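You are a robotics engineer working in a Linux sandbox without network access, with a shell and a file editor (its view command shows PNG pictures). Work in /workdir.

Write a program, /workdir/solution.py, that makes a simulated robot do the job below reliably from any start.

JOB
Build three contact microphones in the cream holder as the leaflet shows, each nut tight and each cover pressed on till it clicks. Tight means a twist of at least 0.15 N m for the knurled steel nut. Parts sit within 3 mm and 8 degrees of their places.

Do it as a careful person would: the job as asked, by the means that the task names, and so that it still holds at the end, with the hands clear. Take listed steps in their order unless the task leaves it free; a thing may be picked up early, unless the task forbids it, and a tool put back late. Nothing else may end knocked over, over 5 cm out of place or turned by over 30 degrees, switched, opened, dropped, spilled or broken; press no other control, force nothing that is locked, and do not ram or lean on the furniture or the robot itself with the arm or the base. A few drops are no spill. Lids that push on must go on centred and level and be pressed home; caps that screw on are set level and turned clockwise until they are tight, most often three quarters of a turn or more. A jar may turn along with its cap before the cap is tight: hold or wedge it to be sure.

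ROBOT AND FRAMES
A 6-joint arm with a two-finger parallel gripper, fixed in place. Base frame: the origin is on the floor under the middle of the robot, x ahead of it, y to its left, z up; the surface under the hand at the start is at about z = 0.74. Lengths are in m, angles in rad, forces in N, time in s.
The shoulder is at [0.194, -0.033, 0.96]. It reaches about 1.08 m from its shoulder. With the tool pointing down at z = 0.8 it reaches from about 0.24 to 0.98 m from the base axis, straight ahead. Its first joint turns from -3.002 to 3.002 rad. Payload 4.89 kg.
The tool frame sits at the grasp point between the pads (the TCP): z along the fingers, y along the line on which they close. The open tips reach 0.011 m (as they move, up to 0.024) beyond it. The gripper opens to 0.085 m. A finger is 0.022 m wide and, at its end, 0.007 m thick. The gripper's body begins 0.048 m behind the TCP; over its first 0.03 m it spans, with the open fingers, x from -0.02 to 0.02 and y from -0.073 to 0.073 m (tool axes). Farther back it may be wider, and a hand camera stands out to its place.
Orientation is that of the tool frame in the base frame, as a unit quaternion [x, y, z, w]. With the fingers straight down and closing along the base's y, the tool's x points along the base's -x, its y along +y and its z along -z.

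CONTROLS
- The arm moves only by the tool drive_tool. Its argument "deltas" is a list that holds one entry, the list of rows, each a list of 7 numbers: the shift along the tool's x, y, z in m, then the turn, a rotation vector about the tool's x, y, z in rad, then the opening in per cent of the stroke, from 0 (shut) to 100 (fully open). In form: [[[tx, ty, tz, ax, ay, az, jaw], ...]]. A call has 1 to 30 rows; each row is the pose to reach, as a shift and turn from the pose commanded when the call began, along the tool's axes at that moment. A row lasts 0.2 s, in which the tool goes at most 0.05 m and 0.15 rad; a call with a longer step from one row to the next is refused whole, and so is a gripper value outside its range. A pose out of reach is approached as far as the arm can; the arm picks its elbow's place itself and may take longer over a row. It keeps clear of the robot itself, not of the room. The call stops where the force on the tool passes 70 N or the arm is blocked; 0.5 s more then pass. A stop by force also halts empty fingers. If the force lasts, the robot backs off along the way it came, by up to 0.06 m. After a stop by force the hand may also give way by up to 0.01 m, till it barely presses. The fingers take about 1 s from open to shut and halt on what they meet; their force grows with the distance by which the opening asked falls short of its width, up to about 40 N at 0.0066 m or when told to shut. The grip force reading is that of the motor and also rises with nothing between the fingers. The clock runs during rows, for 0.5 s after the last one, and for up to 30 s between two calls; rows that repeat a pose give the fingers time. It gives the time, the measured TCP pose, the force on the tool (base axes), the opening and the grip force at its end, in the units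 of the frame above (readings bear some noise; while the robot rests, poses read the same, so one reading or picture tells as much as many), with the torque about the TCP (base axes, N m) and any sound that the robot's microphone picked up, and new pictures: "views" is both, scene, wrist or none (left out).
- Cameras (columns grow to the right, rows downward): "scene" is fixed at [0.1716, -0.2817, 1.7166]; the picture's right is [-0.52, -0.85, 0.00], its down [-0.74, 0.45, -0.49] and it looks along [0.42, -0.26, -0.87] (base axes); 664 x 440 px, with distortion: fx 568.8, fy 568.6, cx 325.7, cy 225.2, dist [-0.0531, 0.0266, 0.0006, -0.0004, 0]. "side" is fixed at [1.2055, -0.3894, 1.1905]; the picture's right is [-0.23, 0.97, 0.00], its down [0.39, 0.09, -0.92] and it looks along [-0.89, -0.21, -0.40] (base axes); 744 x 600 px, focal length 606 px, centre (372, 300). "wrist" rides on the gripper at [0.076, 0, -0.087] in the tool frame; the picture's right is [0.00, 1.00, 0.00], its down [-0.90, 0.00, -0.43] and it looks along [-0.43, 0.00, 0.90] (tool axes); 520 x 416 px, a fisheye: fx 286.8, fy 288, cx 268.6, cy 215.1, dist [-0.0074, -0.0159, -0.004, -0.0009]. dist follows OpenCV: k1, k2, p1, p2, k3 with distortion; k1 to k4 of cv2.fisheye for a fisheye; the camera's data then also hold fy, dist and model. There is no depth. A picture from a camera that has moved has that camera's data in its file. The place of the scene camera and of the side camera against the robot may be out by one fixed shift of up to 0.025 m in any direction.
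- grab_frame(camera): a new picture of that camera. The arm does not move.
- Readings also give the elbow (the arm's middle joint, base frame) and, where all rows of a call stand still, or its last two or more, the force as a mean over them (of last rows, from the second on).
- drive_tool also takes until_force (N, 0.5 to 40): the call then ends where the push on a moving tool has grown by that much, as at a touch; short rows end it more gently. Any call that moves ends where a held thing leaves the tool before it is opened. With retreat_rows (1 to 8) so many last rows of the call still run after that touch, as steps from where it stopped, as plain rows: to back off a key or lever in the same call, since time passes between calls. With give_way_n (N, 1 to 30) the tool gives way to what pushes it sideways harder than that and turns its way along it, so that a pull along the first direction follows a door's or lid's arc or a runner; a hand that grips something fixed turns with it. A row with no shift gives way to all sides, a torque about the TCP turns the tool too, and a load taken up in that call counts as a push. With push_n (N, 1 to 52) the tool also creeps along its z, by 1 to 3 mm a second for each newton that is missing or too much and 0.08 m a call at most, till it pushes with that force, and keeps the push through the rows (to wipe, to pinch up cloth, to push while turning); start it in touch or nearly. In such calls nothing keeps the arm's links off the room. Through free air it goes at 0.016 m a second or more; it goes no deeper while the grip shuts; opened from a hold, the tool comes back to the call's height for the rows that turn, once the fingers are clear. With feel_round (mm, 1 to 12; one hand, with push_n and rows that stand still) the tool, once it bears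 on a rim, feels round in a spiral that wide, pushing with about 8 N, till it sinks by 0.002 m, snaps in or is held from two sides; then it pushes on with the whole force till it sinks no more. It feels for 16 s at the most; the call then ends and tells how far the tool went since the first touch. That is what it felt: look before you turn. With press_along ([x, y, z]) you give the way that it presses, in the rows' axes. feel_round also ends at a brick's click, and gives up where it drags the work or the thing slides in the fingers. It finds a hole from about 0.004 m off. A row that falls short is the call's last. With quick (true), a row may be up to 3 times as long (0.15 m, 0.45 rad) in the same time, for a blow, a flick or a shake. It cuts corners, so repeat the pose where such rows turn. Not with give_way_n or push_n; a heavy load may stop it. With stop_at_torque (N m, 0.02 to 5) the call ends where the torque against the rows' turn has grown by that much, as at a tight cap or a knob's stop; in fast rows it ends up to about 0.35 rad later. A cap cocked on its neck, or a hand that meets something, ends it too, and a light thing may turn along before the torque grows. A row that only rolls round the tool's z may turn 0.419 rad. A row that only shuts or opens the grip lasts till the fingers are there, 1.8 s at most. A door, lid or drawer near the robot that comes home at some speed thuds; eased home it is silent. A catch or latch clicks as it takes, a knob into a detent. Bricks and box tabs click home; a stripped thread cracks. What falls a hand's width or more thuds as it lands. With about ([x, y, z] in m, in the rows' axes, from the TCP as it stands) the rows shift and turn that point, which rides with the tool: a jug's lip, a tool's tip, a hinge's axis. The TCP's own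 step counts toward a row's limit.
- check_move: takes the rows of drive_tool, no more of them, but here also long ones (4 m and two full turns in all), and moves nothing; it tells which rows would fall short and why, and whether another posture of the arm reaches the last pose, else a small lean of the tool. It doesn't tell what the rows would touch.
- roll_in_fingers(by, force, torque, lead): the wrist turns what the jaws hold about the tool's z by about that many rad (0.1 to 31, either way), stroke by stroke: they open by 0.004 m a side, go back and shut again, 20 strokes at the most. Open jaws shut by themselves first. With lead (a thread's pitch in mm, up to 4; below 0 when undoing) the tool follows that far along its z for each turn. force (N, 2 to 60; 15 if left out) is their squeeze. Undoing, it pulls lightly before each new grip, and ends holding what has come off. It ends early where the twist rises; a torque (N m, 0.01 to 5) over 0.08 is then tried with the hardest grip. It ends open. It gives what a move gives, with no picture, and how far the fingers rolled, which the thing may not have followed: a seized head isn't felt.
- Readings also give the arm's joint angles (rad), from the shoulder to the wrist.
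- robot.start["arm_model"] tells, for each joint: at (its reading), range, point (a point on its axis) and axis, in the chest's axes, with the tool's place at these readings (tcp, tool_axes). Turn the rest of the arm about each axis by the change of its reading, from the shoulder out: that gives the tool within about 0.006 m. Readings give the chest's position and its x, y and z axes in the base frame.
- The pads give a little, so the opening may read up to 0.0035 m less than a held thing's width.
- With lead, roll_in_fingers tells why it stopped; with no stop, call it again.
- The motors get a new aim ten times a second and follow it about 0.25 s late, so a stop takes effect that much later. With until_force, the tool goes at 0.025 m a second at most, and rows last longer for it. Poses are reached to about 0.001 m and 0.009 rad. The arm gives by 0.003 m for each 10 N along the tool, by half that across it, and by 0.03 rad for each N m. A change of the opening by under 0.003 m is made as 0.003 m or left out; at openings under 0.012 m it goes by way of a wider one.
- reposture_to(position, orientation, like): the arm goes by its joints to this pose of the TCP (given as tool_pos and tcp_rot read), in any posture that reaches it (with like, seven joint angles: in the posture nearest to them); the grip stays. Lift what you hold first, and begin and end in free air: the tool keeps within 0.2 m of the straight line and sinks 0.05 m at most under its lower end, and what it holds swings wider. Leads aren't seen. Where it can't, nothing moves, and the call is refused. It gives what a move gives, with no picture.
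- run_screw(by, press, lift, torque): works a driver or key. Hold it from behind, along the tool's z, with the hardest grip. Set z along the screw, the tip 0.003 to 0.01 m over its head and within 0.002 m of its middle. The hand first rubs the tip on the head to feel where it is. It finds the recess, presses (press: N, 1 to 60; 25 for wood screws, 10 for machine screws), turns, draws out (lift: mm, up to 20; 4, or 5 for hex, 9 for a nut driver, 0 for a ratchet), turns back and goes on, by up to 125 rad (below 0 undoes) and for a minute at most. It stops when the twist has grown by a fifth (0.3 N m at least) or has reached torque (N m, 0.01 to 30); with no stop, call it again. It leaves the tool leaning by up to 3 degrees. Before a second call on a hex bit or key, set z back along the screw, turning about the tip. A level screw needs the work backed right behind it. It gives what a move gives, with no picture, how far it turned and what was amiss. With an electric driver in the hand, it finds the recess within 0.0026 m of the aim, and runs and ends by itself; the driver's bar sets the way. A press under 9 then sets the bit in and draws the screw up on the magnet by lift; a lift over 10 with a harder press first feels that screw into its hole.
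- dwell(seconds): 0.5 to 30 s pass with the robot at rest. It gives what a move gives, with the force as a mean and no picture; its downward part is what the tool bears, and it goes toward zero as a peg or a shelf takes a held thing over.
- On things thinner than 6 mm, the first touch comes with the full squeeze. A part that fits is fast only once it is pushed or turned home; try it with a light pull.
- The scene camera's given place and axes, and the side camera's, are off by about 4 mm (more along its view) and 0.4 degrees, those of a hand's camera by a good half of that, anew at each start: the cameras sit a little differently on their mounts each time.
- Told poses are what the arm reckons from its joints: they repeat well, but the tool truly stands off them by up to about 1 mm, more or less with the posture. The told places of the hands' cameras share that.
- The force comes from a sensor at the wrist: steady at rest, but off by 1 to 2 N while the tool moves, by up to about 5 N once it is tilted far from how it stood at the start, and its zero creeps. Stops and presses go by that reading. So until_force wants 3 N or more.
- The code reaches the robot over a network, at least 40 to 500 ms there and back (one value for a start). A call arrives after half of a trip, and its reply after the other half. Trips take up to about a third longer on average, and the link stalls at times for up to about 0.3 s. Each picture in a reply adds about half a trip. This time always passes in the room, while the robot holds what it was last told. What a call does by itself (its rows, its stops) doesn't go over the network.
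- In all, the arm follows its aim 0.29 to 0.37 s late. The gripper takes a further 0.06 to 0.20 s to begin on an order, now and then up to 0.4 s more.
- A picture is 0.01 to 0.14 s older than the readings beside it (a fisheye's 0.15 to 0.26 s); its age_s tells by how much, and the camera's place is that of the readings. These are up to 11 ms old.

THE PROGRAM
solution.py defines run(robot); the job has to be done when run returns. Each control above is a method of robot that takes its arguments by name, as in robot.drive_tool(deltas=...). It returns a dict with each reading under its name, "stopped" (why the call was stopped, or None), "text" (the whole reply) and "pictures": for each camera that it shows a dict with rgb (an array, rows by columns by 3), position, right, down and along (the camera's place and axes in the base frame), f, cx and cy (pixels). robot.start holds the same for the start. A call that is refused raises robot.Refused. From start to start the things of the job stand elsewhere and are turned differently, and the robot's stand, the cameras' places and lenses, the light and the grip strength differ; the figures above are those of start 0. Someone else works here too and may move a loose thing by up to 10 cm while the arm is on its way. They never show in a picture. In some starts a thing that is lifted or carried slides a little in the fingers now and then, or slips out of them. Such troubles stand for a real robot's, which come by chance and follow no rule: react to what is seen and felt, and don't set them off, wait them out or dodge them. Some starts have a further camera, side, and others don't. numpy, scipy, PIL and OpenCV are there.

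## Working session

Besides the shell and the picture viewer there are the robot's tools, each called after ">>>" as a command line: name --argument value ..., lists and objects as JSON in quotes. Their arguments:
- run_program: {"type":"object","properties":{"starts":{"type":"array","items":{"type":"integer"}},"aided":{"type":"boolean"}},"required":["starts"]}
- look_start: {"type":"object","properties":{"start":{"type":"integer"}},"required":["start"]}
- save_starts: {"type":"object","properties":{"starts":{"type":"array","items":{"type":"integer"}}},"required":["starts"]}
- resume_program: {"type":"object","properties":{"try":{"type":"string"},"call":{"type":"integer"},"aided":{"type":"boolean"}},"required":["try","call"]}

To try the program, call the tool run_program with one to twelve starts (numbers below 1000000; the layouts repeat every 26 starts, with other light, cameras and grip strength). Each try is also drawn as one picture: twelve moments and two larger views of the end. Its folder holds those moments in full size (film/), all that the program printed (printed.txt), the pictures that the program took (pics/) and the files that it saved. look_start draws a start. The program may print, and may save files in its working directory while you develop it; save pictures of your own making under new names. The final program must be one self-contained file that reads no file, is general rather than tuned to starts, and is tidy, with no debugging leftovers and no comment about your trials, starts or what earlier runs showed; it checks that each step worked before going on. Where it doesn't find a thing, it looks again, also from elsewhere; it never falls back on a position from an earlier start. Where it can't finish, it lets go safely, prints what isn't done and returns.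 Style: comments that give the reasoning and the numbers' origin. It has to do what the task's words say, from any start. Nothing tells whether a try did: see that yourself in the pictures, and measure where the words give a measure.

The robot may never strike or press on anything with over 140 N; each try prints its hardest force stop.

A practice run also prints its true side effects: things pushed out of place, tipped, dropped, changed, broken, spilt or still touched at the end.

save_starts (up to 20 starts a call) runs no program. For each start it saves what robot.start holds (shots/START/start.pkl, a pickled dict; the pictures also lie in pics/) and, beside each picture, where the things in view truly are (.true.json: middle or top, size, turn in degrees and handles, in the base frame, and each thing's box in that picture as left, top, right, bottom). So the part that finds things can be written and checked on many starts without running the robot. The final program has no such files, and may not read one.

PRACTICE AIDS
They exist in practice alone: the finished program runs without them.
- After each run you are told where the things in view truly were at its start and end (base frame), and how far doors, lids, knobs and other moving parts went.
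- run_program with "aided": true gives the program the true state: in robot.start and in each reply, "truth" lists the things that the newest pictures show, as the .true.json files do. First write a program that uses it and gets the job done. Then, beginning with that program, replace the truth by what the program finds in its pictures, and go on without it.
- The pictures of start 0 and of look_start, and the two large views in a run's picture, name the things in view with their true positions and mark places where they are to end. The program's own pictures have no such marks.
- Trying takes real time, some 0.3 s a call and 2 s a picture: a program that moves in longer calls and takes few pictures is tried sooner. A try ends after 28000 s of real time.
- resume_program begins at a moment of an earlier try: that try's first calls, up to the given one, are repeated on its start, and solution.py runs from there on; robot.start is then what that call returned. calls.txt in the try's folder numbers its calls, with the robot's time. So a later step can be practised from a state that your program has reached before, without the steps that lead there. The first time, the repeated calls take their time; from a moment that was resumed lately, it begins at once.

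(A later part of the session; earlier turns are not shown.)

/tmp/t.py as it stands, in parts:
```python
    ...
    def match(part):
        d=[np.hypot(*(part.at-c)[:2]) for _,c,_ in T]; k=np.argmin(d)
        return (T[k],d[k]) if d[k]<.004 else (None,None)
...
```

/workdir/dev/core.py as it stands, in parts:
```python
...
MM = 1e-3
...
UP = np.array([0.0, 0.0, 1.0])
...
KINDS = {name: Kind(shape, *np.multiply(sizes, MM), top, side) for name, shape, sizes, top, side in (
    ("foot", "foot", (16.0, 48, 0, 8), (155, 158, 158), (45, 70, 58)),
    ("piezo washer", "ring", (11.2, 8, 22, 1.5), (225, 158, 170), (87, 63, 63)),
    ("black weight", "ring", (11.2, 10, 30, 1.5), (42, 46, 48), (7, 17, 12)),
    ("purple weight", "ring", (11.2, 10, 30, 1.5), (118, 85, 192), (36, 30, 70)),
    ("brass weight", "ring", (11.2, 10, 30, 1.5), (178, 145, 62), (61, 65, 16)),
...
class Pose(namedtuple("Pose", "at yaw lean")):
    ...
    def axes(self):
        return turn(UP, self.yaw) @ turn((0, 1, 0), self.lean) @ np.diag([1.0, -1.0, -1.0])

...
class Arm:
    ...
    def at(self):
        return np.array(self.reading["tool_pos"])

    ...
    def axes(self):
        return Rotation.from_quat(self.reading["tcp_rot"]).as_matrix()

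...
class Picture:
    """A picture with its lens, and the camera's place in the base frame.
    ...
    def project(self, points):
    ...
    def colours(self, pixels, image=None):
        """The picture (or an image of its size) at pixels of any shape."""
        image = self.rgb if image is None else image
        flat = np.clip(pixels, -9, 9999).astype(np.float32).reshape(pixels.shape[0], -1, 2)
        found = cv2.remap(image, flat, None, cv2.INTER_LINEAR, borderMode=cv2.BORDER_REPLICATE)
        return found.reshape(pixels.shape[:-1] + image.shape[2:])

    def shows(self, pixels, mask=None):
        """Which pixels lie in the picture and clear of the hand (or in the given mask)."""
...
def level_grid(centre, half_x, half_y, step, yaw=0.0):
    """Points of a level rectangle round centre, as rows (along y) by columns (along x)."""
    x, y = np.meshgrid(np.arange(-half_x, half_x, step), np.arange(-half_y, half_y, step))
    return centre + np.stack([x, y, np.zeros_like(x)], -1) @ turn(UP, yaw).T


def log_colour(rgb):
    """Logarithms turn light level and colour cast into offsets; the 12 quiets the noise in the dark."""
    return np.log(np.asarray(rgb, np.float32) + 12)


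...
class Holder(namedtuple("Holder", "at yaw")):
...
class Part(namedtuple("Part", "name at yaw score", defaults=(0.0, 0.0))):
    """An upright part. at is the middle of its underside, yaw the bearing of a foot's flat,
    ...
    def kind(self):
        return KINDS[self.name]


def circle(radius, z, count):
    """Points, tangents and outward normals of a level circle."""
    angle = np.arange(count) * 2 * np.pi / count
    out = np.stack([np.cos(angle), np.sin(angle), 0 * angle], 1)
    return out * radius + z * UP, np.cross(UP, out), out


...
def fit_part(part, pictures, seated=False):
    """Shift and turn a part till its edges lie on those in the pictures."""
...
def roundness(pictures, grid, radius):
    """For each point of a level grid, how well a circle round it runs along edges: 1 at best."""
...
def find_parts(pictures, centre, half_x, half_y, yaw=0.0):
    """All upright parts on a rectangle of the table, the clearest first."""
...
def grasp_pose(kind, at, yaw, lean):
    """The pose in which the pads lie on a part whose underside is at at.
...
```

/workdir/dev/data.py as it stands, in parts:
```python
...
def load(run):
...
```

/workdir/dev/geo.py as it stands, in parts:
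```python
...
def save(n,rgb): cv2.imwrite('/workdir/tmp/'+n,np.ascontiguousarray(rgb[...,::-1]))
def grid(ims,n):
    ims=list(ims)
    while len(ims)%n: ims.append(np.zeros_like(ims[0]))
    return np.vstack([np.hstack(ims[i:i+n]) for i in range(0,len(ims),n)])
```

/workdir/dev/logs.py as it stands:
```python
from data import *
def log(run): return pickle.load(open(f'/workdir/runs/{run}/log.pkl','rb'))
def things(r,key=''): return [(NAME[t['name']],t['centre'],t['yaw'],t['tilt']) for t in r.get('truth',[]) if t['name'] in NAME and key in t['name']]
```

>>> run_program --starts '[10,14,16,18,20]' --aided true

```text
start 10: the program ran to its end; ended at 356 s after 150 calls; force stops 0; side effects: none; picture: runs/013_start10/film.png
truly, at the start (base frame, m): microphone foot middle [0.737, -0.612, 0.764], turned -58.0 degrees; pink piezo washer middle [0.573, -0.638, 0.744], turned 30.0 degrees; brass weight middle [0.388, -0.724, 0.745], turned 44.0 degrees; microphone foot middle [0.341, -0.667, 0.764], turned 8.0 degrees; pink piezo washer middle [0.406, -0.653, 0.744], turned -151.0 degrees; purple weight middle [0.66, -0.68, 0.745], turned -174.0 degrees; microphone foot middle [0.726, -0.815, 0.764], turned 37.0 degrees; pink piezo washer middle [0.339, -0.838, 0.744], turned 28.0 degrees; black weight middle [0.579, -0.539, 0.745], turned -64.0 degrees; knurled steel nut middle [0.598, -0.722, 0.744], turned -171.0 degrees; red microphone cover middle [0.297, -0.536, 0.759], turned -169.0 degrees; knurled steel nut middle [0.476, -0.681, 0.744], turned -50.0 degrees; yellow microphone cover middle [0.395, -0.579, 0.759], turned 17.0 degrees; knurled steel nut middle [0.547, -0.7, 0.744], turned -20.0 degrees; blue microphone cover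 middle [0.508, -0.557, 0.759], turned -137.0 degrees
truly, at the end (base frame, m): microphone foot middle [0.737, -0.612, 0.764], turned -58.0 degrees; pink piezo washer middle [0.615, -0.642, 0.744], turned 34.0 degrees; brass weight middle [0.388, -0.723, 0.745], turned 45.0 degrees; microphone foot middle [0.341, -0.668, 0.764], turned 8.0 degrees; pink piezo washer middle [0.406, -0.652, 0.744], turned -151.0 degrees; purple weight middle [0.66, -0.68, 0.745], turned -174.0 degrees; microphone foot middle [0.726, -0.815, 0.764], turned 37.0 degrees; pink piezo washer middle [0.36, -0.832, 0.744], turned 178.0 degrees; black weight middle [0.579, -0.539, 0.745], turned -76.0 degrees; knurled steel nut middle [0.598, -0.722, 0.744], turned -171.0 degrees; red microphone cover middle [0.297, -0.536, 0.759], turned -169.0 degrees; knurled steel nut middle [0.476, -0.681, 0.744], turned -54.0 degrees; yellow microphone cover middle [0.395, -0.579, 0.759], turned 16.0 degrees; knurled steel nut middle [0.547, -0.7, 0.744], turned -18.0 degrees; blue microphone cover middle [0.451, -0.537, 0.759], turned -134.0 degrees; yellow guard cage middle [0.825, -0.606, 0.779], turned -180.0 degrees
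['SLIP piezo washer [ -49. -101.   85.] [(array([42., -4.,  4.]), 0)] 90']

start 14: the program ran to its end; ended at 432 s after 166 calls; force stops 0; side effects: none; picture: runs/013_start14/film.png
truly, at the start (base frame, m): microphone foot middle [0.623, -0.683, 0.764], turned 122.0 degrees; pink piezo washer middle [0.403, -0.516, 0.744], turned -7.0 degrees; brass weight middle [0.307, -0.461, 0.745], turned -111.0 degrees; microphone foot middle [0.475, -0.445, 0.764], turned -95.0 degrees; pink piezo washer middle [0.378, -0.447, 0.744], turned 51.0 degrees; purple weight middle [0.373, -0.572, 0.745], turned 88.0 degrees; microphone foot middle [0.455, -0.577, 0.764], turned 51.0 degrees; pink piezo washer middle [0.519, -0.593, 0.744], turned 129.0 degrees; black weight middle [0.225, -0.583, 0.745], turned -149.0 degrees; knurled steel nut middle [0.516, -0.51, 0.744], turned -55.0 degrees; red microphone cover middle [0.223, -0.712, 0.759], turned 2.0 degrees; knurled steel nut middle [0.374, -0.616, 0.744], turned -97.0 degrees; yellow microphone cover middle [0.308, -0.594, 0.759], turned 140.0 degrees; knurled steel nut middle [0.602, -0.532, 0.744], turned -152.0 degrees; blue microphone cover middle [0.215, -0.528, 0.759], turned -89.0 degrees; wooden tray middle [0.015, -0.586, 0.754], turned 180.0 degrees
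truly, at the end (base frame, m): microphone foot middle [0.622, -0.684, 0.764], turned 122.0 degrees; pink piezo washer middle [0.403, -0.515, 0.744], turned -8.0 degrees; brass weight middle [0.307, -0.461, 0.745], turned -111.0 degrees; microphone foot middle [0.475, -0.445, 0.764], turned -95.0 degrees; pink piezo washer middle [0.385, -0.441, 0.744], turned 60.0 degrees; purple weight middle [0.373, -0.572, 0.745], turned 89.0 degrees; microphone foot middle [0.455, -0.577, 0.764], turned 51.0 degrees; pink piezo washer middle [0.499, -0.588, 0.744], turned 37.0 degrees; black weight middle [0.225, -0.582, 0.745], turned -150.0 degrees; knurled steel nut middle [0.516, -0.51, 0.744], turned -55.0 degrees; red microphone cover middle [0.224, -0.712, 0.759], turned 2.0 degrees; knurled steel nut middle [0.374, -0.616, 0.744], turned -97.0 degrees; yellow microphone cover middle [0.317, -0.53, 0.759], turned 142.0 degrees; knurled steel nut middle [0.6, -0.535, 0.744], turned -160.0 degrees; blue microphone cover middle [0.215, -0.528, 0.759], turned -90.0 degrees; yellow guard cage middle [0.725, -0.506, 0.779], turned 180.0 degrees
['piezo washer 16.6 [ 0.9  0.  -4.1] 0']

start 16: the program ran to its end; ended at 447 s after 184 calls; force stops 0; side effects: none; picture: runs/013_start16/film.png
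truly, at the start (base frame, m): microphone foot middle [0.594, -0.667, 0.764], turned -1.0 degrees; pink piezo washer middle [0.375, -0.531, 0.744], turned 128.0 degrees; brass weight middle [0.312, -0.787, 0.745], turned -174.0 degrees; microphone foot middle [0.518, -0.59, 0.764], turned -99.0 degrees; pink piezo washer middle [0.537, -0.643, 0.744], turned -24.0 degrees; purple weight middle [0.445, -0.518, 0.745], turned 113.0 degrees; microphone foot middle [0.654, -0.638, 0.764], turned -81.0 degrees; pink piezo washer middle [0.409, -0.696, 0.744], turned -33.0 degrees; black weight middle [0.474, -0.723, 0.745], turned 28.0 degrees; knurled steel nut middle [0.264, -0.791, 0.744], turned 83.0 degrees; red microphone cover middle [0.259, -0.651, 0.759], turned -21.0 degrees; knurled steel nut middle [0.429, -0.579, 0.744], turned -86.0 degrees; yellow microphone cover middle [0.354, -0.586, 0.759], turned 151.0 degrees; knurled steel nut middle [0.68, -0.538, 0.744], turned -68.0 degrees; blue microphone cover middle [0.315, -0.725, 0.759], turned -125.0 degrees
truly, at the end (base frame, m): microphone foot middle [0.595, -0.666, 0.764], turned -1.0 degrees; pink piezo washer middle [0.375, -0.531, 0.744], turned 128.0 degrees; brass weight middle [0.312, -0.787, 0.745], turned -175.0 degrees; microphone foot middle [0.518, -0.59, 0.764], turned -99.0 degrees; pink piezo washer middle [0.537, -0.643, 0.744], turned -24.0 degrees; purple weight middle [0.445, -0.518, 0.745], turned 113.0 degrees; microphone foot middle [0.655, -0.636, 0.764], turned -81.0 degrees; pink piezo washer middle [0.41, -0.696, 0.744], turned -33.0 degrees; black weight middle [0.474, -0.723, 0.745], turned 27.0 degrees; knurled steel nut middle [0.265, -0.791, 0.744], turned 88.0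 degrees; red microphone cover middle [0.26, -0.651, 0.759], turned -21.0 degrees; knurled steel nut middle [0.429, -0.58, 0.744], turned -90.0 degrees; yellow microphone cover middle [0.354, -0.586, 0.759], turned 156.0 degrees; knurled steel nut middle [0.68, -0.538, 0.744], turned -68.0 degrees; blue microphone cover middle [0.315, -0.725, 0.759], turned -125.0 degrees; wooden tray middle [0.065, -0.686, 0.754], turned 180.0 degrees
['piezo washer 17.2 [-0.6  0.  -3.6] 0']

start 18: the program ran to its end; ended at 363 s after 141 calls; force stops 0; side effects: none; picture: runs/013_start18/film.png
truly, at the start (base frame, m): microphone foot middle [0.321, -0.58, 0.764], turned 45.0 degrees; pink piezo washer middle [0.598, -0.494, 0.744], turned 135.0 degrees; brass weight middle [0.538, -0.49, 0.745], turned 157.0 degrees; microphone foot middle [0.562, -0.562, 0.764], turned 159.0 degrees; pink piezo washer middle [0.493, -0.516, 0.744], turned 13.0 degrees; purple weight middle [0.659, -0.535, 0.745], turned 50.0 degrees; microphone foot middle [0.672, -0.684, 0.764], turned -153.0 degrees; pink piezo washer middle [0.424, -0.591, 0.744], turned -4.0 degrees; black weight middle [0.331, -0.526, 0.745], turned 163.0 degrees; knurled steel nut middle [0.24, -0.64, 0.744], turned -53.0 degrees; red microphone cover middle [0.304, -0.662, 0.759], turned -102.0 degrees; knurled steel nut middle [0.587, -0.633, 0.744], turned 90.0 degrees; yellow microphone cover middle [0.265, -0.486, 0.759], turned -119.0 degrees; knurled steel nut middle [0.481, -0.604, 0.744], turned -152.0 degrees; blue microphone cover middle [0.426, -0.499, 0.759], turned -102.0 degrees
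truly, at the end (base frame, m): microphone foot middle [0.322, -0.58, 0.764], turned 45.0 degrees; pink piezo washer middle [0.599, -0.493, 0.744], turned 134.0 degrees; brass weight middle [0.539, -0.49, 0.745], turned 162.0 degrees; microphone foot middle [0.576, -0.566, 0.764], turned -176.0 degrees; pink piezo washer middle [0.494, -0.516, 0.744], turned 12.0 degrees; purple weight middle [0.659, -0.534, 0.745], turned 54.0 degrees; microphone foot middle [0.672, -0.684, 0.764], turned -153.0 degrees; pink piezo washer middle [0.424, -0.591, 0.744], turned -15.0 degrees; black weight middle [0.332, -0.527, 0.745], turned 162.0 degrees; knurled steel nut middle [0.24, -0.64, 0.744], turned -62.0 degrees; red microphone cover middle [0.304, -0.662, 0.759], turned -98.0 degrees; knurled steel nut middle [0.587, -0.633, 0.744], turned 90.0 degrees; yellow microphone cover middle [0.353, -0.468, 0.759], turned -119.0 degrees; knurled steel nut middle [0.472, -0.614, 0.744], turned 61.0 degrees; blue microphone cover middle [0.427, -0.5, 0.759], turned -102.0 degrees; yellow guard cage middle [0.775, -0.506, 0.779], turned -180.0 degrees
['piezo washer 20.8 [ 1.4  0.6 -4.4] 0']

start 20: the program ran to its end; ended at 440 s after 186 calls; force stops 0; side effects: none; picture: runs/013_start20/film.png
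truly, at the start (base frame, m): microphone foot middle [0.565, -0.488, 0.764], turned -171.0 degrees; pink piezo washer middle [0.421, -0.597, 0.744], turned -150.0 degrees; brass weight middle [0.4, -0.692, 0.745], turned -122.0 degrees; microphone foot middle [0.505, -0.723, 0.764], turned -76.0 degrees; pink piezo washer middle [0.18, -0.541, 0.744], turned -38.0 degrees; purple weight middle [0.504, -0.636, 0.745], turned -64.0 degrees; microphone foot middle [0.567, -0.607, 0.764], turned -122.0 degrees; pink piezo washer middle [0.199, -0.615, 0.744], turned 84.0 degrees; black weight middle [0.233, -0.538, 0.745], turned -53.0 degrees; knurled steel nut middle [0.334, -0.615, 0.744], turned -137.0 degrees; red microphone cover middle [0.353, -0.549, 0.759], turned -136.0 degrees; knurled steel nut middle [0.507, -0.482, 0.744], turned -116.0 degrees; yellow microphone cover middle [0.319, -0.48, 0.759], turned 149.0 degrees; knurled steel nut middle [0.407, -0.643, 0.744], turned 80.0 degrees; blue microphone cover middle [0.215, -0.674, 0.759], turned -50.0 degrees
truly, at the end (base frame, m): microphone foot middle [0.565, -0.489, 0.764], turned -171.0 degrees; pink piezo washer middle [0.42, -0.596, 0.744], turned -151.0 degrees; brass weight middle [0.4, -0.693, 0.745], turned -122.0 degrees; microphone foot middle [0.504, -0.723, 0.764], turned -76.0 degrees; pink piezo washer middle [0.18, -0.542, 0.744], turned -38.0 degrees; purple weight middle [0.504, -0.637, 0.745], turned -64.0 degrees; microphone foot middle [0.567, -0.607, 0.764], turned -122.0 degrees; pink piezo washer middle [0.198, -0.615, 0.744], turned 84.0 degrees; black weight middle [0.233, -0.537, 0.745], turned -52.0 degrees; knurled steel nut middle [0.334, -0.614, 0.744], turned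 -136.0 degrees; red microphone cover middle [0.354, -0.55, 0.759], turned -134.0 degrees; knurled steel nut middle [0.507, -0.482, 0.744], turned -122.0 degrees; yellow microphone cover middle [0.319, -0.48, 0.759], turned 150.0 degrees; knurled steel nut middle [0.407, -0.642, 0.744], turned 84.0 degrees; blue microphone cover middle [0.215, -0.674, 0.759], turned -50.0 degrees; yellow guard cage middle [0.675, -0.556, 0.779], turned -180.0 degrees
['piezo washer 20.1 [ 1.1  0.  -4.4] 0']
```

```bash
cd /workdir; for d in runs/013_*; do echo $d $(wc -l < $d/trace.txt); awk '/SLIP|CRASH|SOUND|Error|Trouble/ {print; next} {s=$0; sub(/.*\[/,"",s); sub(/\].*/,"",s); split(s,a," "); z=a[3]; if (($3=="foot" && z>-22.5)||($4=="cover" && z>-17.5)||($3!="foot" && $4!="cover" && z>-3)) print}' $d/trace.txt | cut -c1-200; done; head -8 runs/013_start10/trace.txt
```

```text
runs/013_start10 26
5 19.0 blue cover 0.1 [-26.4 -55.1  -9.9] 0
35 86.8 SLIP piezo washer [68. 22. 85.] [(array([21.,  6.,  4.]), 180)] 90
82 197.4 blue cover 0.0 [-26.3 -53.7  -8.3] 0
148 351.1 SOUND ['heard: thud']
149 353.8 SLIP piezo washer [ -49. -101.   85.] [(array([42., -4.,  4.]), 0)] 90
runs/013_start14 28
35 96.1 SLIP piezo washer [  7. -59.  85.] [(array([7., 6., 4.]), 0)] 90
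39 108.1 piezo washer 17.6 [-0.5 -0.9 -1.4] 1
81 215.2 SLIP nut [-53. -46.  85.] [(array([-2., -3.,  4.]), 0)] 135
103 274.8 yellow cover 0.2 [64.4  8.5 -8.5] 0
122 321.7 SLIP piezo washer [-64. -60.  86.] [(array([-20.,   5.,   4.]), 180)] 90
runs/013_start16 30
66 164.6 nut 17.1 [-1.1  0.4 -1.5] 0
runs/013_start18 25
65 169.3 SLIP foot [-31. -38.  86.] [(array([14., -4., 24.]), 0)] 429
69 181.0 SLIP nut [ -8. -50.  86.] [(array([ -9., -10.,   4.]), 180)] 90
91 238.2 yellow cover 0.0 [37.6 69.6  5. ] 0
114 294.9 SOUND ['heard: thud']
115 298.9 SLIP piezo washer [ 44. -80.  86.] [(array([0., 0., 4.]), 0)] 90
runs/013_start20 30
146 346.9 red cover 20.2 [ -0.8   0.1 -16.6] 0
153 363.4 foot 20.5 [ -0.5  -0.2 -20.4] 0
5 19.0 blue cover 0.1 [-26.4 -55.1  -9.9] 0
11 32.7 nut 17.7 [-0.3  0.5 -5. ] 0
17 47.0 yellow cover 17.9 [  0.1  -0.5 -18.7] 0
23 60.5 brass weight 17.6 [-0.8 -0.7 -5.1] 0
29 73.6 piezo washer 17.0 [ 0.6  0.2 -4.4] 0
35 86.8 SLIP piezo washer [68. 22. 85.] [(array([21.,  6.,  4.]), 180)] 90
39 98.7 purple weight 16.9 [ 0.   0.  -4.8] 0
46 114.6 red cover 17.3 [  0.1  -0.2 -19.5] 0
```

```bash
cd /workdir
python3 - <<'E'
import glob,re,collections,numpy as np
st=collections.defaultdict(lambda:collections.defaultdict(list))
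for f in sorted(glob.glob('/workdir/runs/012_*/trace.txt')):
    name=None;low=[]
    for l in open(f):
        w=l.split()
        if len(w)<4: continue
        if w[2]=='plan':
            if len(low)>2: print(f[18:26],name,lean,held,len(low),[x for x in low][:16])
            name=re.match(r'.*plan (.*?) [\d.inf]+ ',l).group(1).split()[-1]; low=[]; lean=l.split(',')[-1].strip()
        if w[2]=='held': held=' '.join(w[3:])
        if w[2]=='lower':
            m=re.search(r'\] (\d) (\w+) ([-\d.]+)',l); low.append(float(m.group(3)))
            if len(low)==1: st[name]['h1'].append(low[0])
        if w[2] in('look','held','foot','check'): st[name][w[2]].append(float(w[3]))
for n in st:
    print(n)
    for k,v in st[n].items(): print('   ',k,len(v),np.percentile(v,[0,5,25,50,75,95,100]).round(2))
E
grep -h press runs/012_*/trace.txt | grep -B1 True | grep False | sed 's/.*press \[\([^]]*\)\].*/\1/' | awk '{printf "%s ", $3}'; echo; grep -h twist runs/012_*/trace.txt | cut -d' ' -f4- | cut -c1-100 | tr '\n' ' '; grep -h -B1 twist runs/012_*/trace.txt | grep turn | awk '{printf "%s ", $4}'
```

```text
start10/ foot 15) 90 0.57 [ 1.29 0.6 -0.35] 1.1 14 [6.89, 5.19, 2.39, 2.29, 6.49, 6.09, 6.69, 7.19, 7.59, 7.59, 6.89, 6.59, 6.29, 5.49]
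start10/ washer 10) 90 0.66 [ 1.95 0.27 -0.34] 0.0 14 [28.01, 27.31, 26.91, 2.11, 27.11, 2.31, 28.21, 28.21, 28.11, 28.11, 28.11, 28.11, 28.01, 28.01]
start14/ foot 0) 90 0.73 [-0.01 0.02 0. ] -1.8 14 [2.3, 2.3, 2.6, 2.6, 5.5, 2.3, 6.2, 2.4, 6.7, 6.3, 6.6, 6.2, 7.1, 2.2]
start16/ foot 0) 90 0.71 [0.39 0.06 0. ] 0.4 14 [8.7, 4.7, 8.1, 4.7, 7.9, 4.7, 8.9, 8.7, 9.3, 8.8, 7.8, 4.6, 4.6, 4.6]
start16/ foot 0) 90 0.52 [ 1.5 0.15 -0. ] 2.8 14 [7.5, 7.5, 7.1, 7.1, 8.1, 7.5, 8.7, 8.7, 8.8, 8.8, 8.5, 8.0, 7.5, 7.0]
start16/ foot 0) 90 0.69 [ 0.26 -0.03 0. ] -2.7 14 [6.0, 2.4, 2.3, 2.3, 8.0, 8.0, 8.1, 8.1, 8.1, 8.1, 8.0, 7.9, 8.0, 8.0]
start16/ foot 0) 90 0.73 [ 0.2 -0. -0. ] 0.8 3 [4.3, 3.8, 0.0]
start18/ foot 5) 90 0.78 [ 0.25 0.35 -0.02] -1.4 14 [2.5, 2.5, 2.4, 2.3, 5.8, 2.6, 6.3, 5.9, 6.5, 6.1, 6.1, 2.0, 6.4, 2.1]
15.2 12.9 12.7 17.5 22.5 20.3 21.8 10.3 19.7 15.4 9.9 14.4 24.9 14.5 5.8 15.6 10.1 14.5 9.8 19. 25.6 15.2 9.2 18. 
twist [-0.01  0.24  0.27] twist [0.06 0.15 0.16 0.21 0.23 0.25 0.31] twist [0.01 0.01 0.03 0.04 0.03 0.03 0.02 0.04 0.04 0.04 0.02] twist [ 0.   -0.02 -0.01  0.01  0.02  0.02  0.01  0.03  0.03  0.    0.  ] twist [0.14 0.17 0.21 0.29] twist [ 0.02  0.01  0.08  0.11  0.08 -0.01  0.11  0.15  0.19  0.23  0.26] twist [-0.02  0.    0.26] twist [0.01 0.05 0.28] twist [-0.02  0.    0.09  0.16  0.13  0.07  0.03  0.12  0.17  0.18  0.27] twist [0.01 0.   0.3 ] twist [0.02 0.17 0.27] twist [-0.01  0.05  0.23  0.26] twist [0.01 0.22 0.33] twist [0.02 0.14 0.16 0.19 0.21 0.28] twist [0.01 0.01 0.05 0.06 0.13 0.15 0.21 0.2  0.24 0.32] twist [0.01 0.04 0.09 0.12 0.14 0.16 0.19 0.24 0.26] twist [0.14 0.2  0.22 0.26] twist [0.02 0.05 0.07 0.1  0.1  0.14 0.15 0.19 0.24 0.27] twist [-0.01  0.14  0.31] twist [0.01 0.01 0.08 0.09 0.13 0.17 0.19 0.23 0.29] twist [0.01 0.04 0.13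 0.12 0.08 0.05 0.14 0.16 0.19 0.25 0.28] twist [0.02 0.14 0.19 0.24 0.16 0.15 0.12 0.07 0.   0.09 0.22 0.27] twist [0.05 0.07 0.27] twist [0.04 0.05 0.24 0.36] twist [0.01 0.04 0.3 ] twist [0.01 0.08 0.15 0.2  0.23 0.17 0.15 0.09 0.05 0.18 0.25 0.3 ] twist [ 0.05  0.16  0.17  0.15  0.09 -0.01  0.11  0.21  0.22  0.28] twist [0.05 0.21 0.26] twist [0.   0.26] twist [-0.03  0.01  0.27] twist [0.   0.11 0.12 0.21 0.21 0.26] 6.01 6.0 0.5 4.38 5.91 6.04 6.03 6.03 6.02 6.09 6.0 6.03 6.03 6.04 5.96 6.04 6.04 6.04 6.08 6.02 6.03 6.08 6.01 6.07 6.01 6.02 6.24 6.07 6.0 6.03 6.02 Traceback (most recent call last):
  File "<stdin>", line 15, in <module>
ValueError: could not convert string to float: 'is'
```

```bash
cd /workdir && cat >> dev/logs.py <<'E'
import re
def calib(L):
    n=[n for r in L for n in r['notes'] if n.startswith('holder')][0]
    v=[float(x) for x in re.findall(r'-?\d+\.\d*(?:e-?\d+)?',n.replace('float64',''))]
    return Holder(np.array(v[:3]),v[3]),np.array(v[4:10])
def pic(L,i,m): return Picture(L[i]['pictures']['wrist'],m,L[i]['grip_width'])
def crop(P,c,s=6,w=26):
    u,v=P.project(np.array(c)).round().astype(int)
    im=np.uint8(np.pad(P.rgb,((w,w),(w,w),(0,0)))[v:v+2*w,u:u+2*w]); return cv2.resize(im,None,fx=s,fy=s,interpolation=cv2.INTER_CUBIC)
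E
cat > dev/t15.py <<'E'
from logs import *
L=log('012_start15'); h,m=calib(L); ims=[]
for last in (31,103,117):
    V=[pic(L,i,m) for i in range(last-5,last+1)]
    c=np.array([.2058,-.4668,h.at[2]])
    views=[p for p in V if p.shows(p.project(c+9*MM*UP))]
    g=level_grid(c+9*MM*UP,.03,.03,1.2*MM); s=roundness(V,g,11.5*MM)
    print(last,len(views),s.max(),[(round(fit_part(Part('nut',c),[p]).score,2),p.project(c).round()) for p in views],fit_part(Part('nut',c),views).score)
    ims+= [crop(p,c,4,30) for p in views]
save('a.png',grid(ims,6))
E
./py dev/t15.py
```

```text
31 3 0.71105975 [(np.float64(1.0), array([238.,  67.])), (np.float64(1.0), array([88., 88.])), (np.float64(0.23), array([  6., 116.]))] 0.7622950819672131
103 3 0.69875866 [(np.float64(1.0), array([237.,  68.])), (np.float64(1.0), array([88., 88.])), (np.float64(0.15), array([  6., 116.]))] 0.776
117 2 0.702998 [(np.float64(1.0), array([237.,  67.])), (np.float64(1.0), array([89., 87.]))] 0.9680851063829787
```

View /workdir/tmp/a.png

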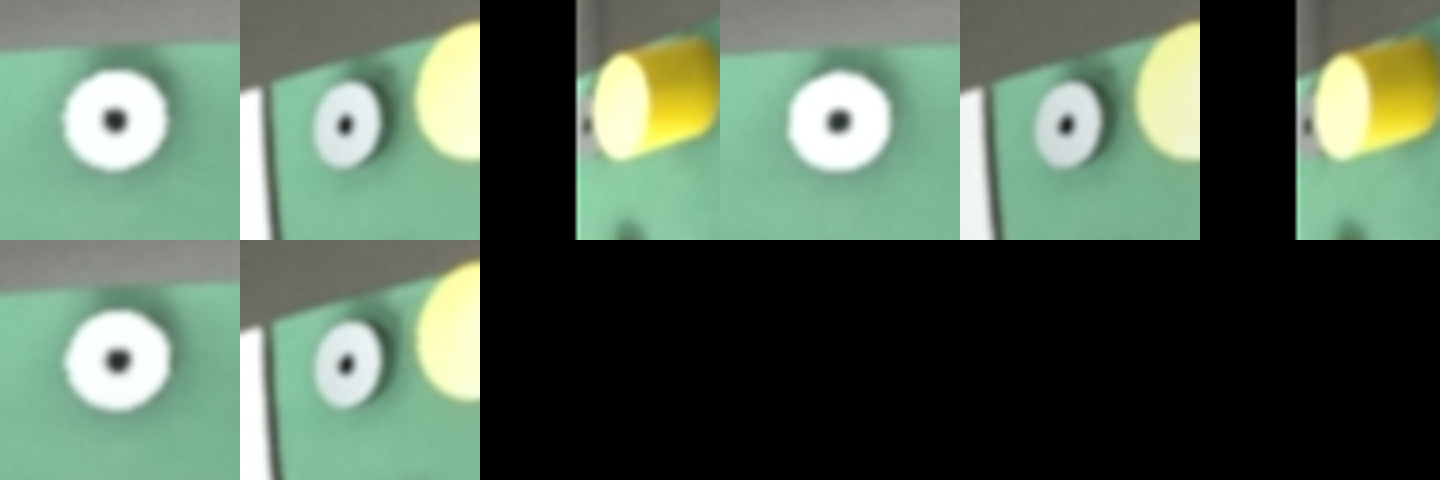

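```bash
cd /workdir && cat > dev/hole.py <<'E'
from logs import *
def hole_radius(part,P):
    radii=np.arange(1.0,6.0,.1)*MM
    out=circle(1,0,32)[2]
    prof=log_colour(P.colours(P.project(part.at+part.kind.height*UP+radii[:,None,None]*out))) 
    lin=P.colours(P.project(part.at+part.kind.height*UP+radii[:,None,None]*out)).mean((1,2))
    k=np.gradient(lin); w=np.maximum(k-.5*k.max(),0)
    return (w@radii)/w.sum()/MM, lin[-1]-lin.min()
res=[]
for run in sorted(os.listdir('/workdir/runs')):
    if not run.startswith('012'): continue
    L=log(run); h,m=calib(L); name=None; row=[]
    for i,r in enumerate(L):
        for n in r['notes']:
            if n.startswith(' look') and at is not None and KINDS[name].shape=='ring':
                P=pic(L,i,m); T=[t for t in things(r) if t[0]==name]
                c=min(found,key=lambda p:np.linalg.norm(p.at-at)) if 0 else None
                ps=[p for p in find_parts([P],at*(1,1,0)+h.at[2]*UP,.03,.03)]
                if not ps: continue
                p=fit_part(Part(name,min(ps,key=lambda p:np.linalg.norm(p.at-at)).at),[P])
                rr,con=hole_radius(p,P); row.append(f"{name[:2]}{rr:.2f}"+(f"({con:.0f})" if con<40 else ''))
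            mm=re.match(r'plan (.*?) [\d.]+ \(array\(\[(.*?)\]',n)
            if mm: name=mm.group(1); at=np.array(eval('['+mm.group(2)+']'))
        if i==0: at=None
    print(run,' '.join(row))
E
./py dev/hole.py
```

```text
012_start10 pi2.95 pi3.00 pi3.06 bl3.03 bl3.54 pu2.93 br2.90 nu2.80 nu2.88 nu2.81
012_start14 pi2.85 pi2.89 pi2.93 pi3.19 bl3.05(27) pu2.99 br2.89 nu2.96 nu2.79 nu2.88
012_start15 pi2.82 pi2.82 pi2.74 bl2.94(36) pu2.95 br2.81 br2.83 br2.79 br2.80 nu2.76 nu2.80 nu2.82
012_start16 pi2.99 pi3.03 pi3.02 bl3.05(31) pu3.05 br3.08 nu2.97 nu3.03 nu3.02
012_start17 pi3.23 pi3.13 pi3.07 bl3.23 pu3.18 br3.18 nu3.06 nu3.03 nu3.13
012_start18 pi3.04 pi3.06 pi3.09 bl3.07(39) pu3.08 br3.00 br2.99 nu3.03 nu3.53
012_start19 
012_start20 pi3.08 pi3.07 pi2.99 bl3.07 pu3.12 br3.04 nu3.08 nu2.98 nu2.95
012_start21 pi2.92 pi2.88 pi3.05 bl3.10(19) pu2.95 br2.92 nu2.91 nu2.81 nu2.86
012_start22 pi2.99 pi3.02 pi2.98 bl3.12(36) pu2.93 br3.05 nu3.04 nu3.06 nu3.00
012_start3 pi3.14 pi3.15 pi3.13 bl3.08(36) pu3.09 br3.02 nu3.14 nu3.14 nu3.01
012_start7 pi3.12 pi3.11 pi3.01 bl3.19(32) pu3.10 br3.13 nu3.11 nu3.15 nu2.94
```

```bash
cd /workdir && cat > dev/hole0.py <<'E'
from logs import *
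D=[]
for run in sorted(os.listdir('/workdir/runs')):
    if not run.startswith('012'): continue
    L=log(run); h,m=calib(L); name=None; at=None
    for i,r in enumerate(L):
        for n in r['notes']:
            if n.startswith(' look') and at is not None and KINDS[name].shape=='ring':
                P=pic(L,i,m)
                ps=[p for p in find_parts([P],at*(1,1,0)+h.at[2]*UP,.03,.03)]
                if not ps: continue
                p=fit_part(Part(name,min(ps,key=lambda p:np.linalg.norm(p.at-at)).at),[P])
                radii=np.arange(0,16.0,.1)*MM; out=circle(1,0,48)[2]
                D.append((run[9:],name,(run[9:],i) in (('10',148),('14',101),('18',147)),P.colours(P.project(p.at+p.kind.height*UP+radii[:,None,None]*out))))
            mm=re.match(r'plan (.*?) [\d.]+ \(array\(\[(.*?)\]',n)
            if mm: name=mm.group(1); at=np.array(eval('['+mm.group(2)+']'))
pickle.dump(D,open('/workdir/tmp/holes.pkl','wb'))
E
./py dev/hole0.py; cat > dev/hole.py <<'E'
from logs import *
D=pickle.load(open('/workdir/tmp/holes.pkl','rb')); radii=np.arange(0,16.0,.1)
for g in (1,1.5,2.2,3):
  for ch in ('mean','min','med'):
    R=[]
    for s,name,fl,prof in D:
        lin=((prof/255)**g).mean(1)
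        top=lin[60:80].mean(0)
        c={'min':np.argmin(top),'med':np.argsort(top)[1]}.get(ch)
        lin=lin.mean(1) if c is None else lin[:,c]
        top=lin[60:80].mean(); dark=lin[:20].min()
        f=np.clip((top-lin[:60])/(top-dark),-1,1); f[:20]=1
        R.append(np.sqrt((f*2*radii[:60]*.1).sum()))
    R=np.array(R); F=np.array([d[2] for d in D])
    print(g,ch,np.percentile(R[~F],[0,5,50,95,100]).round(2),R[F].round(2),[R[k-1].round(2) for k in np.where(F)[0]],[(D[k][0],D[k][1][:3]) for k in np.argsort(-R*~F)[:3]])
for k,d in enumerate(D):
    if d[2]:
        for e in (D[k-1],d): print(e[1],e[3].mean((1,2))[:70:3].round())
E
./py dev/hole.py
```

```text
1 mean [2.84 2.94 3.08 3.19 3.33] [3.45 3.33 3.52] [np.float64(3.01), np.float64(3.07), np.float64(3.05)] [('21', 'bla'), ('22', 'bra'), ('7', 'bla')]
1 min [2.8  2.87 3.05 3.17 3.34] [3.43 3.35 3.51] [np.float64(3.0), np.float64(3.07), np.float64(3.04)] [('21', 'bla'), ('7', 'bla'), ('22', 'bra')]
1 med [2.84 2.94 3.09 3.18 3.29] [3.43 3.35 3.53] [np.float64(3.01), np.float64(3.09), np.float64(3.06)] [('22', 'bra'), ('21', 'bla'), ('3', 'nut')]
1.5 mean [2.92 3.07 3.2  3.3  3.48] [3.58 3.48 3.65] [np.float64(3.16), np.float64(3.21), np.float64(3.18)] [('22', 'bra'), ('21', 'bla'), ('3', 'nut')]
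1.5 min [2.87 2.9  3.18 3.29 3.44] [3.56 3.48 3.64] [np.float64(3.14), np.float64(3.19), np.float64(3.17)] [('21', 'bla'), ('22', 'bra'), ('7', 'bla')]
1.5 med [2.92 3.06 3.2  3.29 3.51] [3.54 3.49 3.65] [np.float64(3.14), np.float64(3.22), np.float64(3.18)] [('22', 'bra'), ('21', 'bla'), ('3', 'nut')]
2.2 mean [3.03 3.23 3.35 3.46 3.74] [3.72 3.66 3.8 ] [np.float64(3.31), np.float64(3.39), np.float64(3.32)] [('22', 'bra'), ('21', 'bla'), ('15', 'bla')]
2.2 min [2.78 2.96 3.31 3.43 3.63] [3.7  3.64 3.78] [np.float64(3.27), np.float64(3.33), np.float64(3.3)] [('22', 'bra'), ('21', 'bla'), ('15', 'bla')]
2.2 med [3.03 3.18 3.34 3.42 3.78] [3.66 3.66 3.79] [np.float64(3.29), np.float64(3.38), np.float64(3.32)] [('22', 'bra'), ('3', 'bla'), ('3', 'nut')]
3 mean [3.12 3.33 3.48 3.59 3.99] [3.85 3.83 3.91] [np.float64(3.44), np.float64(3.55), np.float64(3.42)] [('22', 'bra'), ('15', 'bla'), ('21', 'pur')]
3 min [2.61 2.93 3.42 3.58 3.89] [3.81 3.78 3.89] [np.float64(3.37), np.float64(3.46), np.float64(3.41)] [('22', 'bra'), ('15', 'bla'), ('21', 'bla')]
3 med [3.12 3.31 3.46 3.57 4.04] [3.77 3.81 3.91] [np.float64(3.4), np.float64(3.53), np.float64(3.42)] [('22', 'bra'), ('15', 'bla'), ('3', 'bla')]
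black weight [  9.   9.   9.  10.  10.  12.  14.  19.  28.  41.  57.  73.  87.  97. 102. 105. 105. 105. 105. 104. 104. 104. 104. 104.]
black weight [ 20.  20.  20.  21.  22.  23.  23.  24.  28.  34.  43.  56.  70.  84.  96. 103. 107. 108. 108. 108. 107. 107. 107. 107.]
piezo washer [ 34.  34.  34.  35.  36.  38.  44.  53.  67.  84. 102. 119. 134. 146. 154. 159. 161. 162. 163. 163. 163. 163. 163. 162.]
piezo washer [ 38.  38.  39.  39.  39.  40.  44.  51.  63.  79.  97. 117. 135. 152. 165. 173. 179. 182. 183. 184. 184. 184. 183. 183.]
nut [ 26.  26.  25.  24.  23.  23.  25.  34.  51.  75. 105. 134. 159. 178. 190. 194. 195. 195. 194. 193. 193. 192. 192. 192.]
nut [ 30.  30.  30.  30.  29.  27.  26.  27.  32.  44.  63.  89. 117. 144. 166. 181. 188. 191. 191. 190. 190. 189. 189. 189.]
```

```bash
cd /workdir && cat > dev/held0.py <<'E'
from logs import *
D=[]
for run in sorted(os.listdir('/workdir/runs')):
    if not run.startswith('012'): continue
    L=log(run); h,m=calib(L); name=None; grip=None
    for i,r in enumerate(L):
        for n in r['notes']:
            if n.startswith(' grip'):
                R=Rotation.from_quat(r['tcp_rot']).as_matrix(); lean=np.arctan2(-R[2,0],-R[2,2]); yaw=np.arctan2(R[0,1],-R[1,1])
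                g=grasp_pose(KINDS[name],np.zeros(3),yaw,lean); grip=g.axes.T@(-g.at),lean
            if n.startswith(' held'):
                T=[t for t in things(r) if t[0]==name and np.linalg.norm(np.array(t[1])-r['tool_pos'])<.05]
                D.append((run[9:],i,name,grip,r['pictures']['wrist'],m,r['grip_width'],T,np.array(r['tool_pos']),n))
            mm=re.match(r'(?:plan|fetch) (.*?) ([\d.]+ )?\(array',n)
            if mm: name=mm.group(1)
pickle.dump(D,open('/workdir/tmp/held.pkl','wb')); print(len(D))
E
./py dev/held0.py; cat > dev/hole.py <<'E'
from logs import *
D=pickle.load(open('/workdir/tmp/held.pkl','rb')); radii=np.arange(0,16.0,.1)
def hole_radius(part,P):
    radii=np.arange(1.0,6.0,.1)*MM
    out=circle(1,0,32)[2]
    lin=P.colours(P.project(part.at+part.kind.height*UP+radii[:,None,None]*out)).mean((1,2))
    k=np.gradient(lin); w=np.maximum(k-.5*k.max(),0)
    return (w@radii)/w.sum()/MM, lin[-1]-lin.min()
last=None; ims=[]
for s,i,name,(q,lean),data,m,w,T,tp,note in D:
    if KINDS[name].shape!='ring': continue
    P=Picture(data,m,w); at,axes=P.tool
    p=fit_part(fit_part(Part(name,at+axes@q),[P]),[P]); r,c=hole_radius(p,P)
    if s!=last: print('\n',s,end=' '); last=s
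    fl=(s,i) in (('10',152),('14',105),('18',151))
    print(f"{'*' if fl else ''}{name[:2]}{r:.2f}"+(f'({c:.0f})' if c<30 else ''),end=' ')
    if s in('10','14','18') and name in {'10':'black weight purple weight','14':'piezo washer','18':'nut'}[s]: ims.append(crop(P,p.at+p.kind.height*UP,5,30))
save('a.png',grid(ims,4))
E
./py dev/hole.py
```

```text
162

 10 pi3.17 pi2.98 pi3.14 pi3.14 *bl3.63 pu3.11 br3.08 nu3.11 nu3.10 nu3.01 
 14 pi2.95 pi3.05 *pi3.31 bl3.16(15) pu3.09 br3.15 nu3.16 nu3.19 nu3.24 
 15 pi2.83 pi3.00 pi2.97 bl2.98 pu3.03 br3.05 nu3.09 nu2.94 nu3.04 
 16 pi2.55 pi3.16 pi2.88(28) bl3.18 pu3.22 br3.24 nu3.17 nu3.12 nu3.13 
 17 pi3.26 pi3.26 pi3.23 bl3.24 pu3.25 br3.13 nu3.21 nu3.19 nu3.14 
 18 pi3.05 pi3.17 pi2.93 bl3.20(17) pu3.17 br3.22 *nu3.76 
 20 pi3.23 pi3.27 pi3.05 bl3.14(22) pu3.17 br3.16 nu3.24 nu3.20 
 21 pi2.90 pi3.06 pi3.08 bl3.09 pu3.06 br3.02 nu3.10 nu3.09 nu3.06 
 22 pi3.13 pi3.15 pi3.12 bl3.10 pu3.02 br3.09 nu3.06 nu3.11 nu3.05 
 3 pi3.28 pi3.21 pi2.81(15) bl3.13 pu2.40(24) br3.19 nu3.19 nu3.12 nu3.13 
 7 pi3.18 pi3.22 pi3.17 bl3.25(19) pu3.19 br3.22 nu3.23 nu3.21 nu3.17 
```

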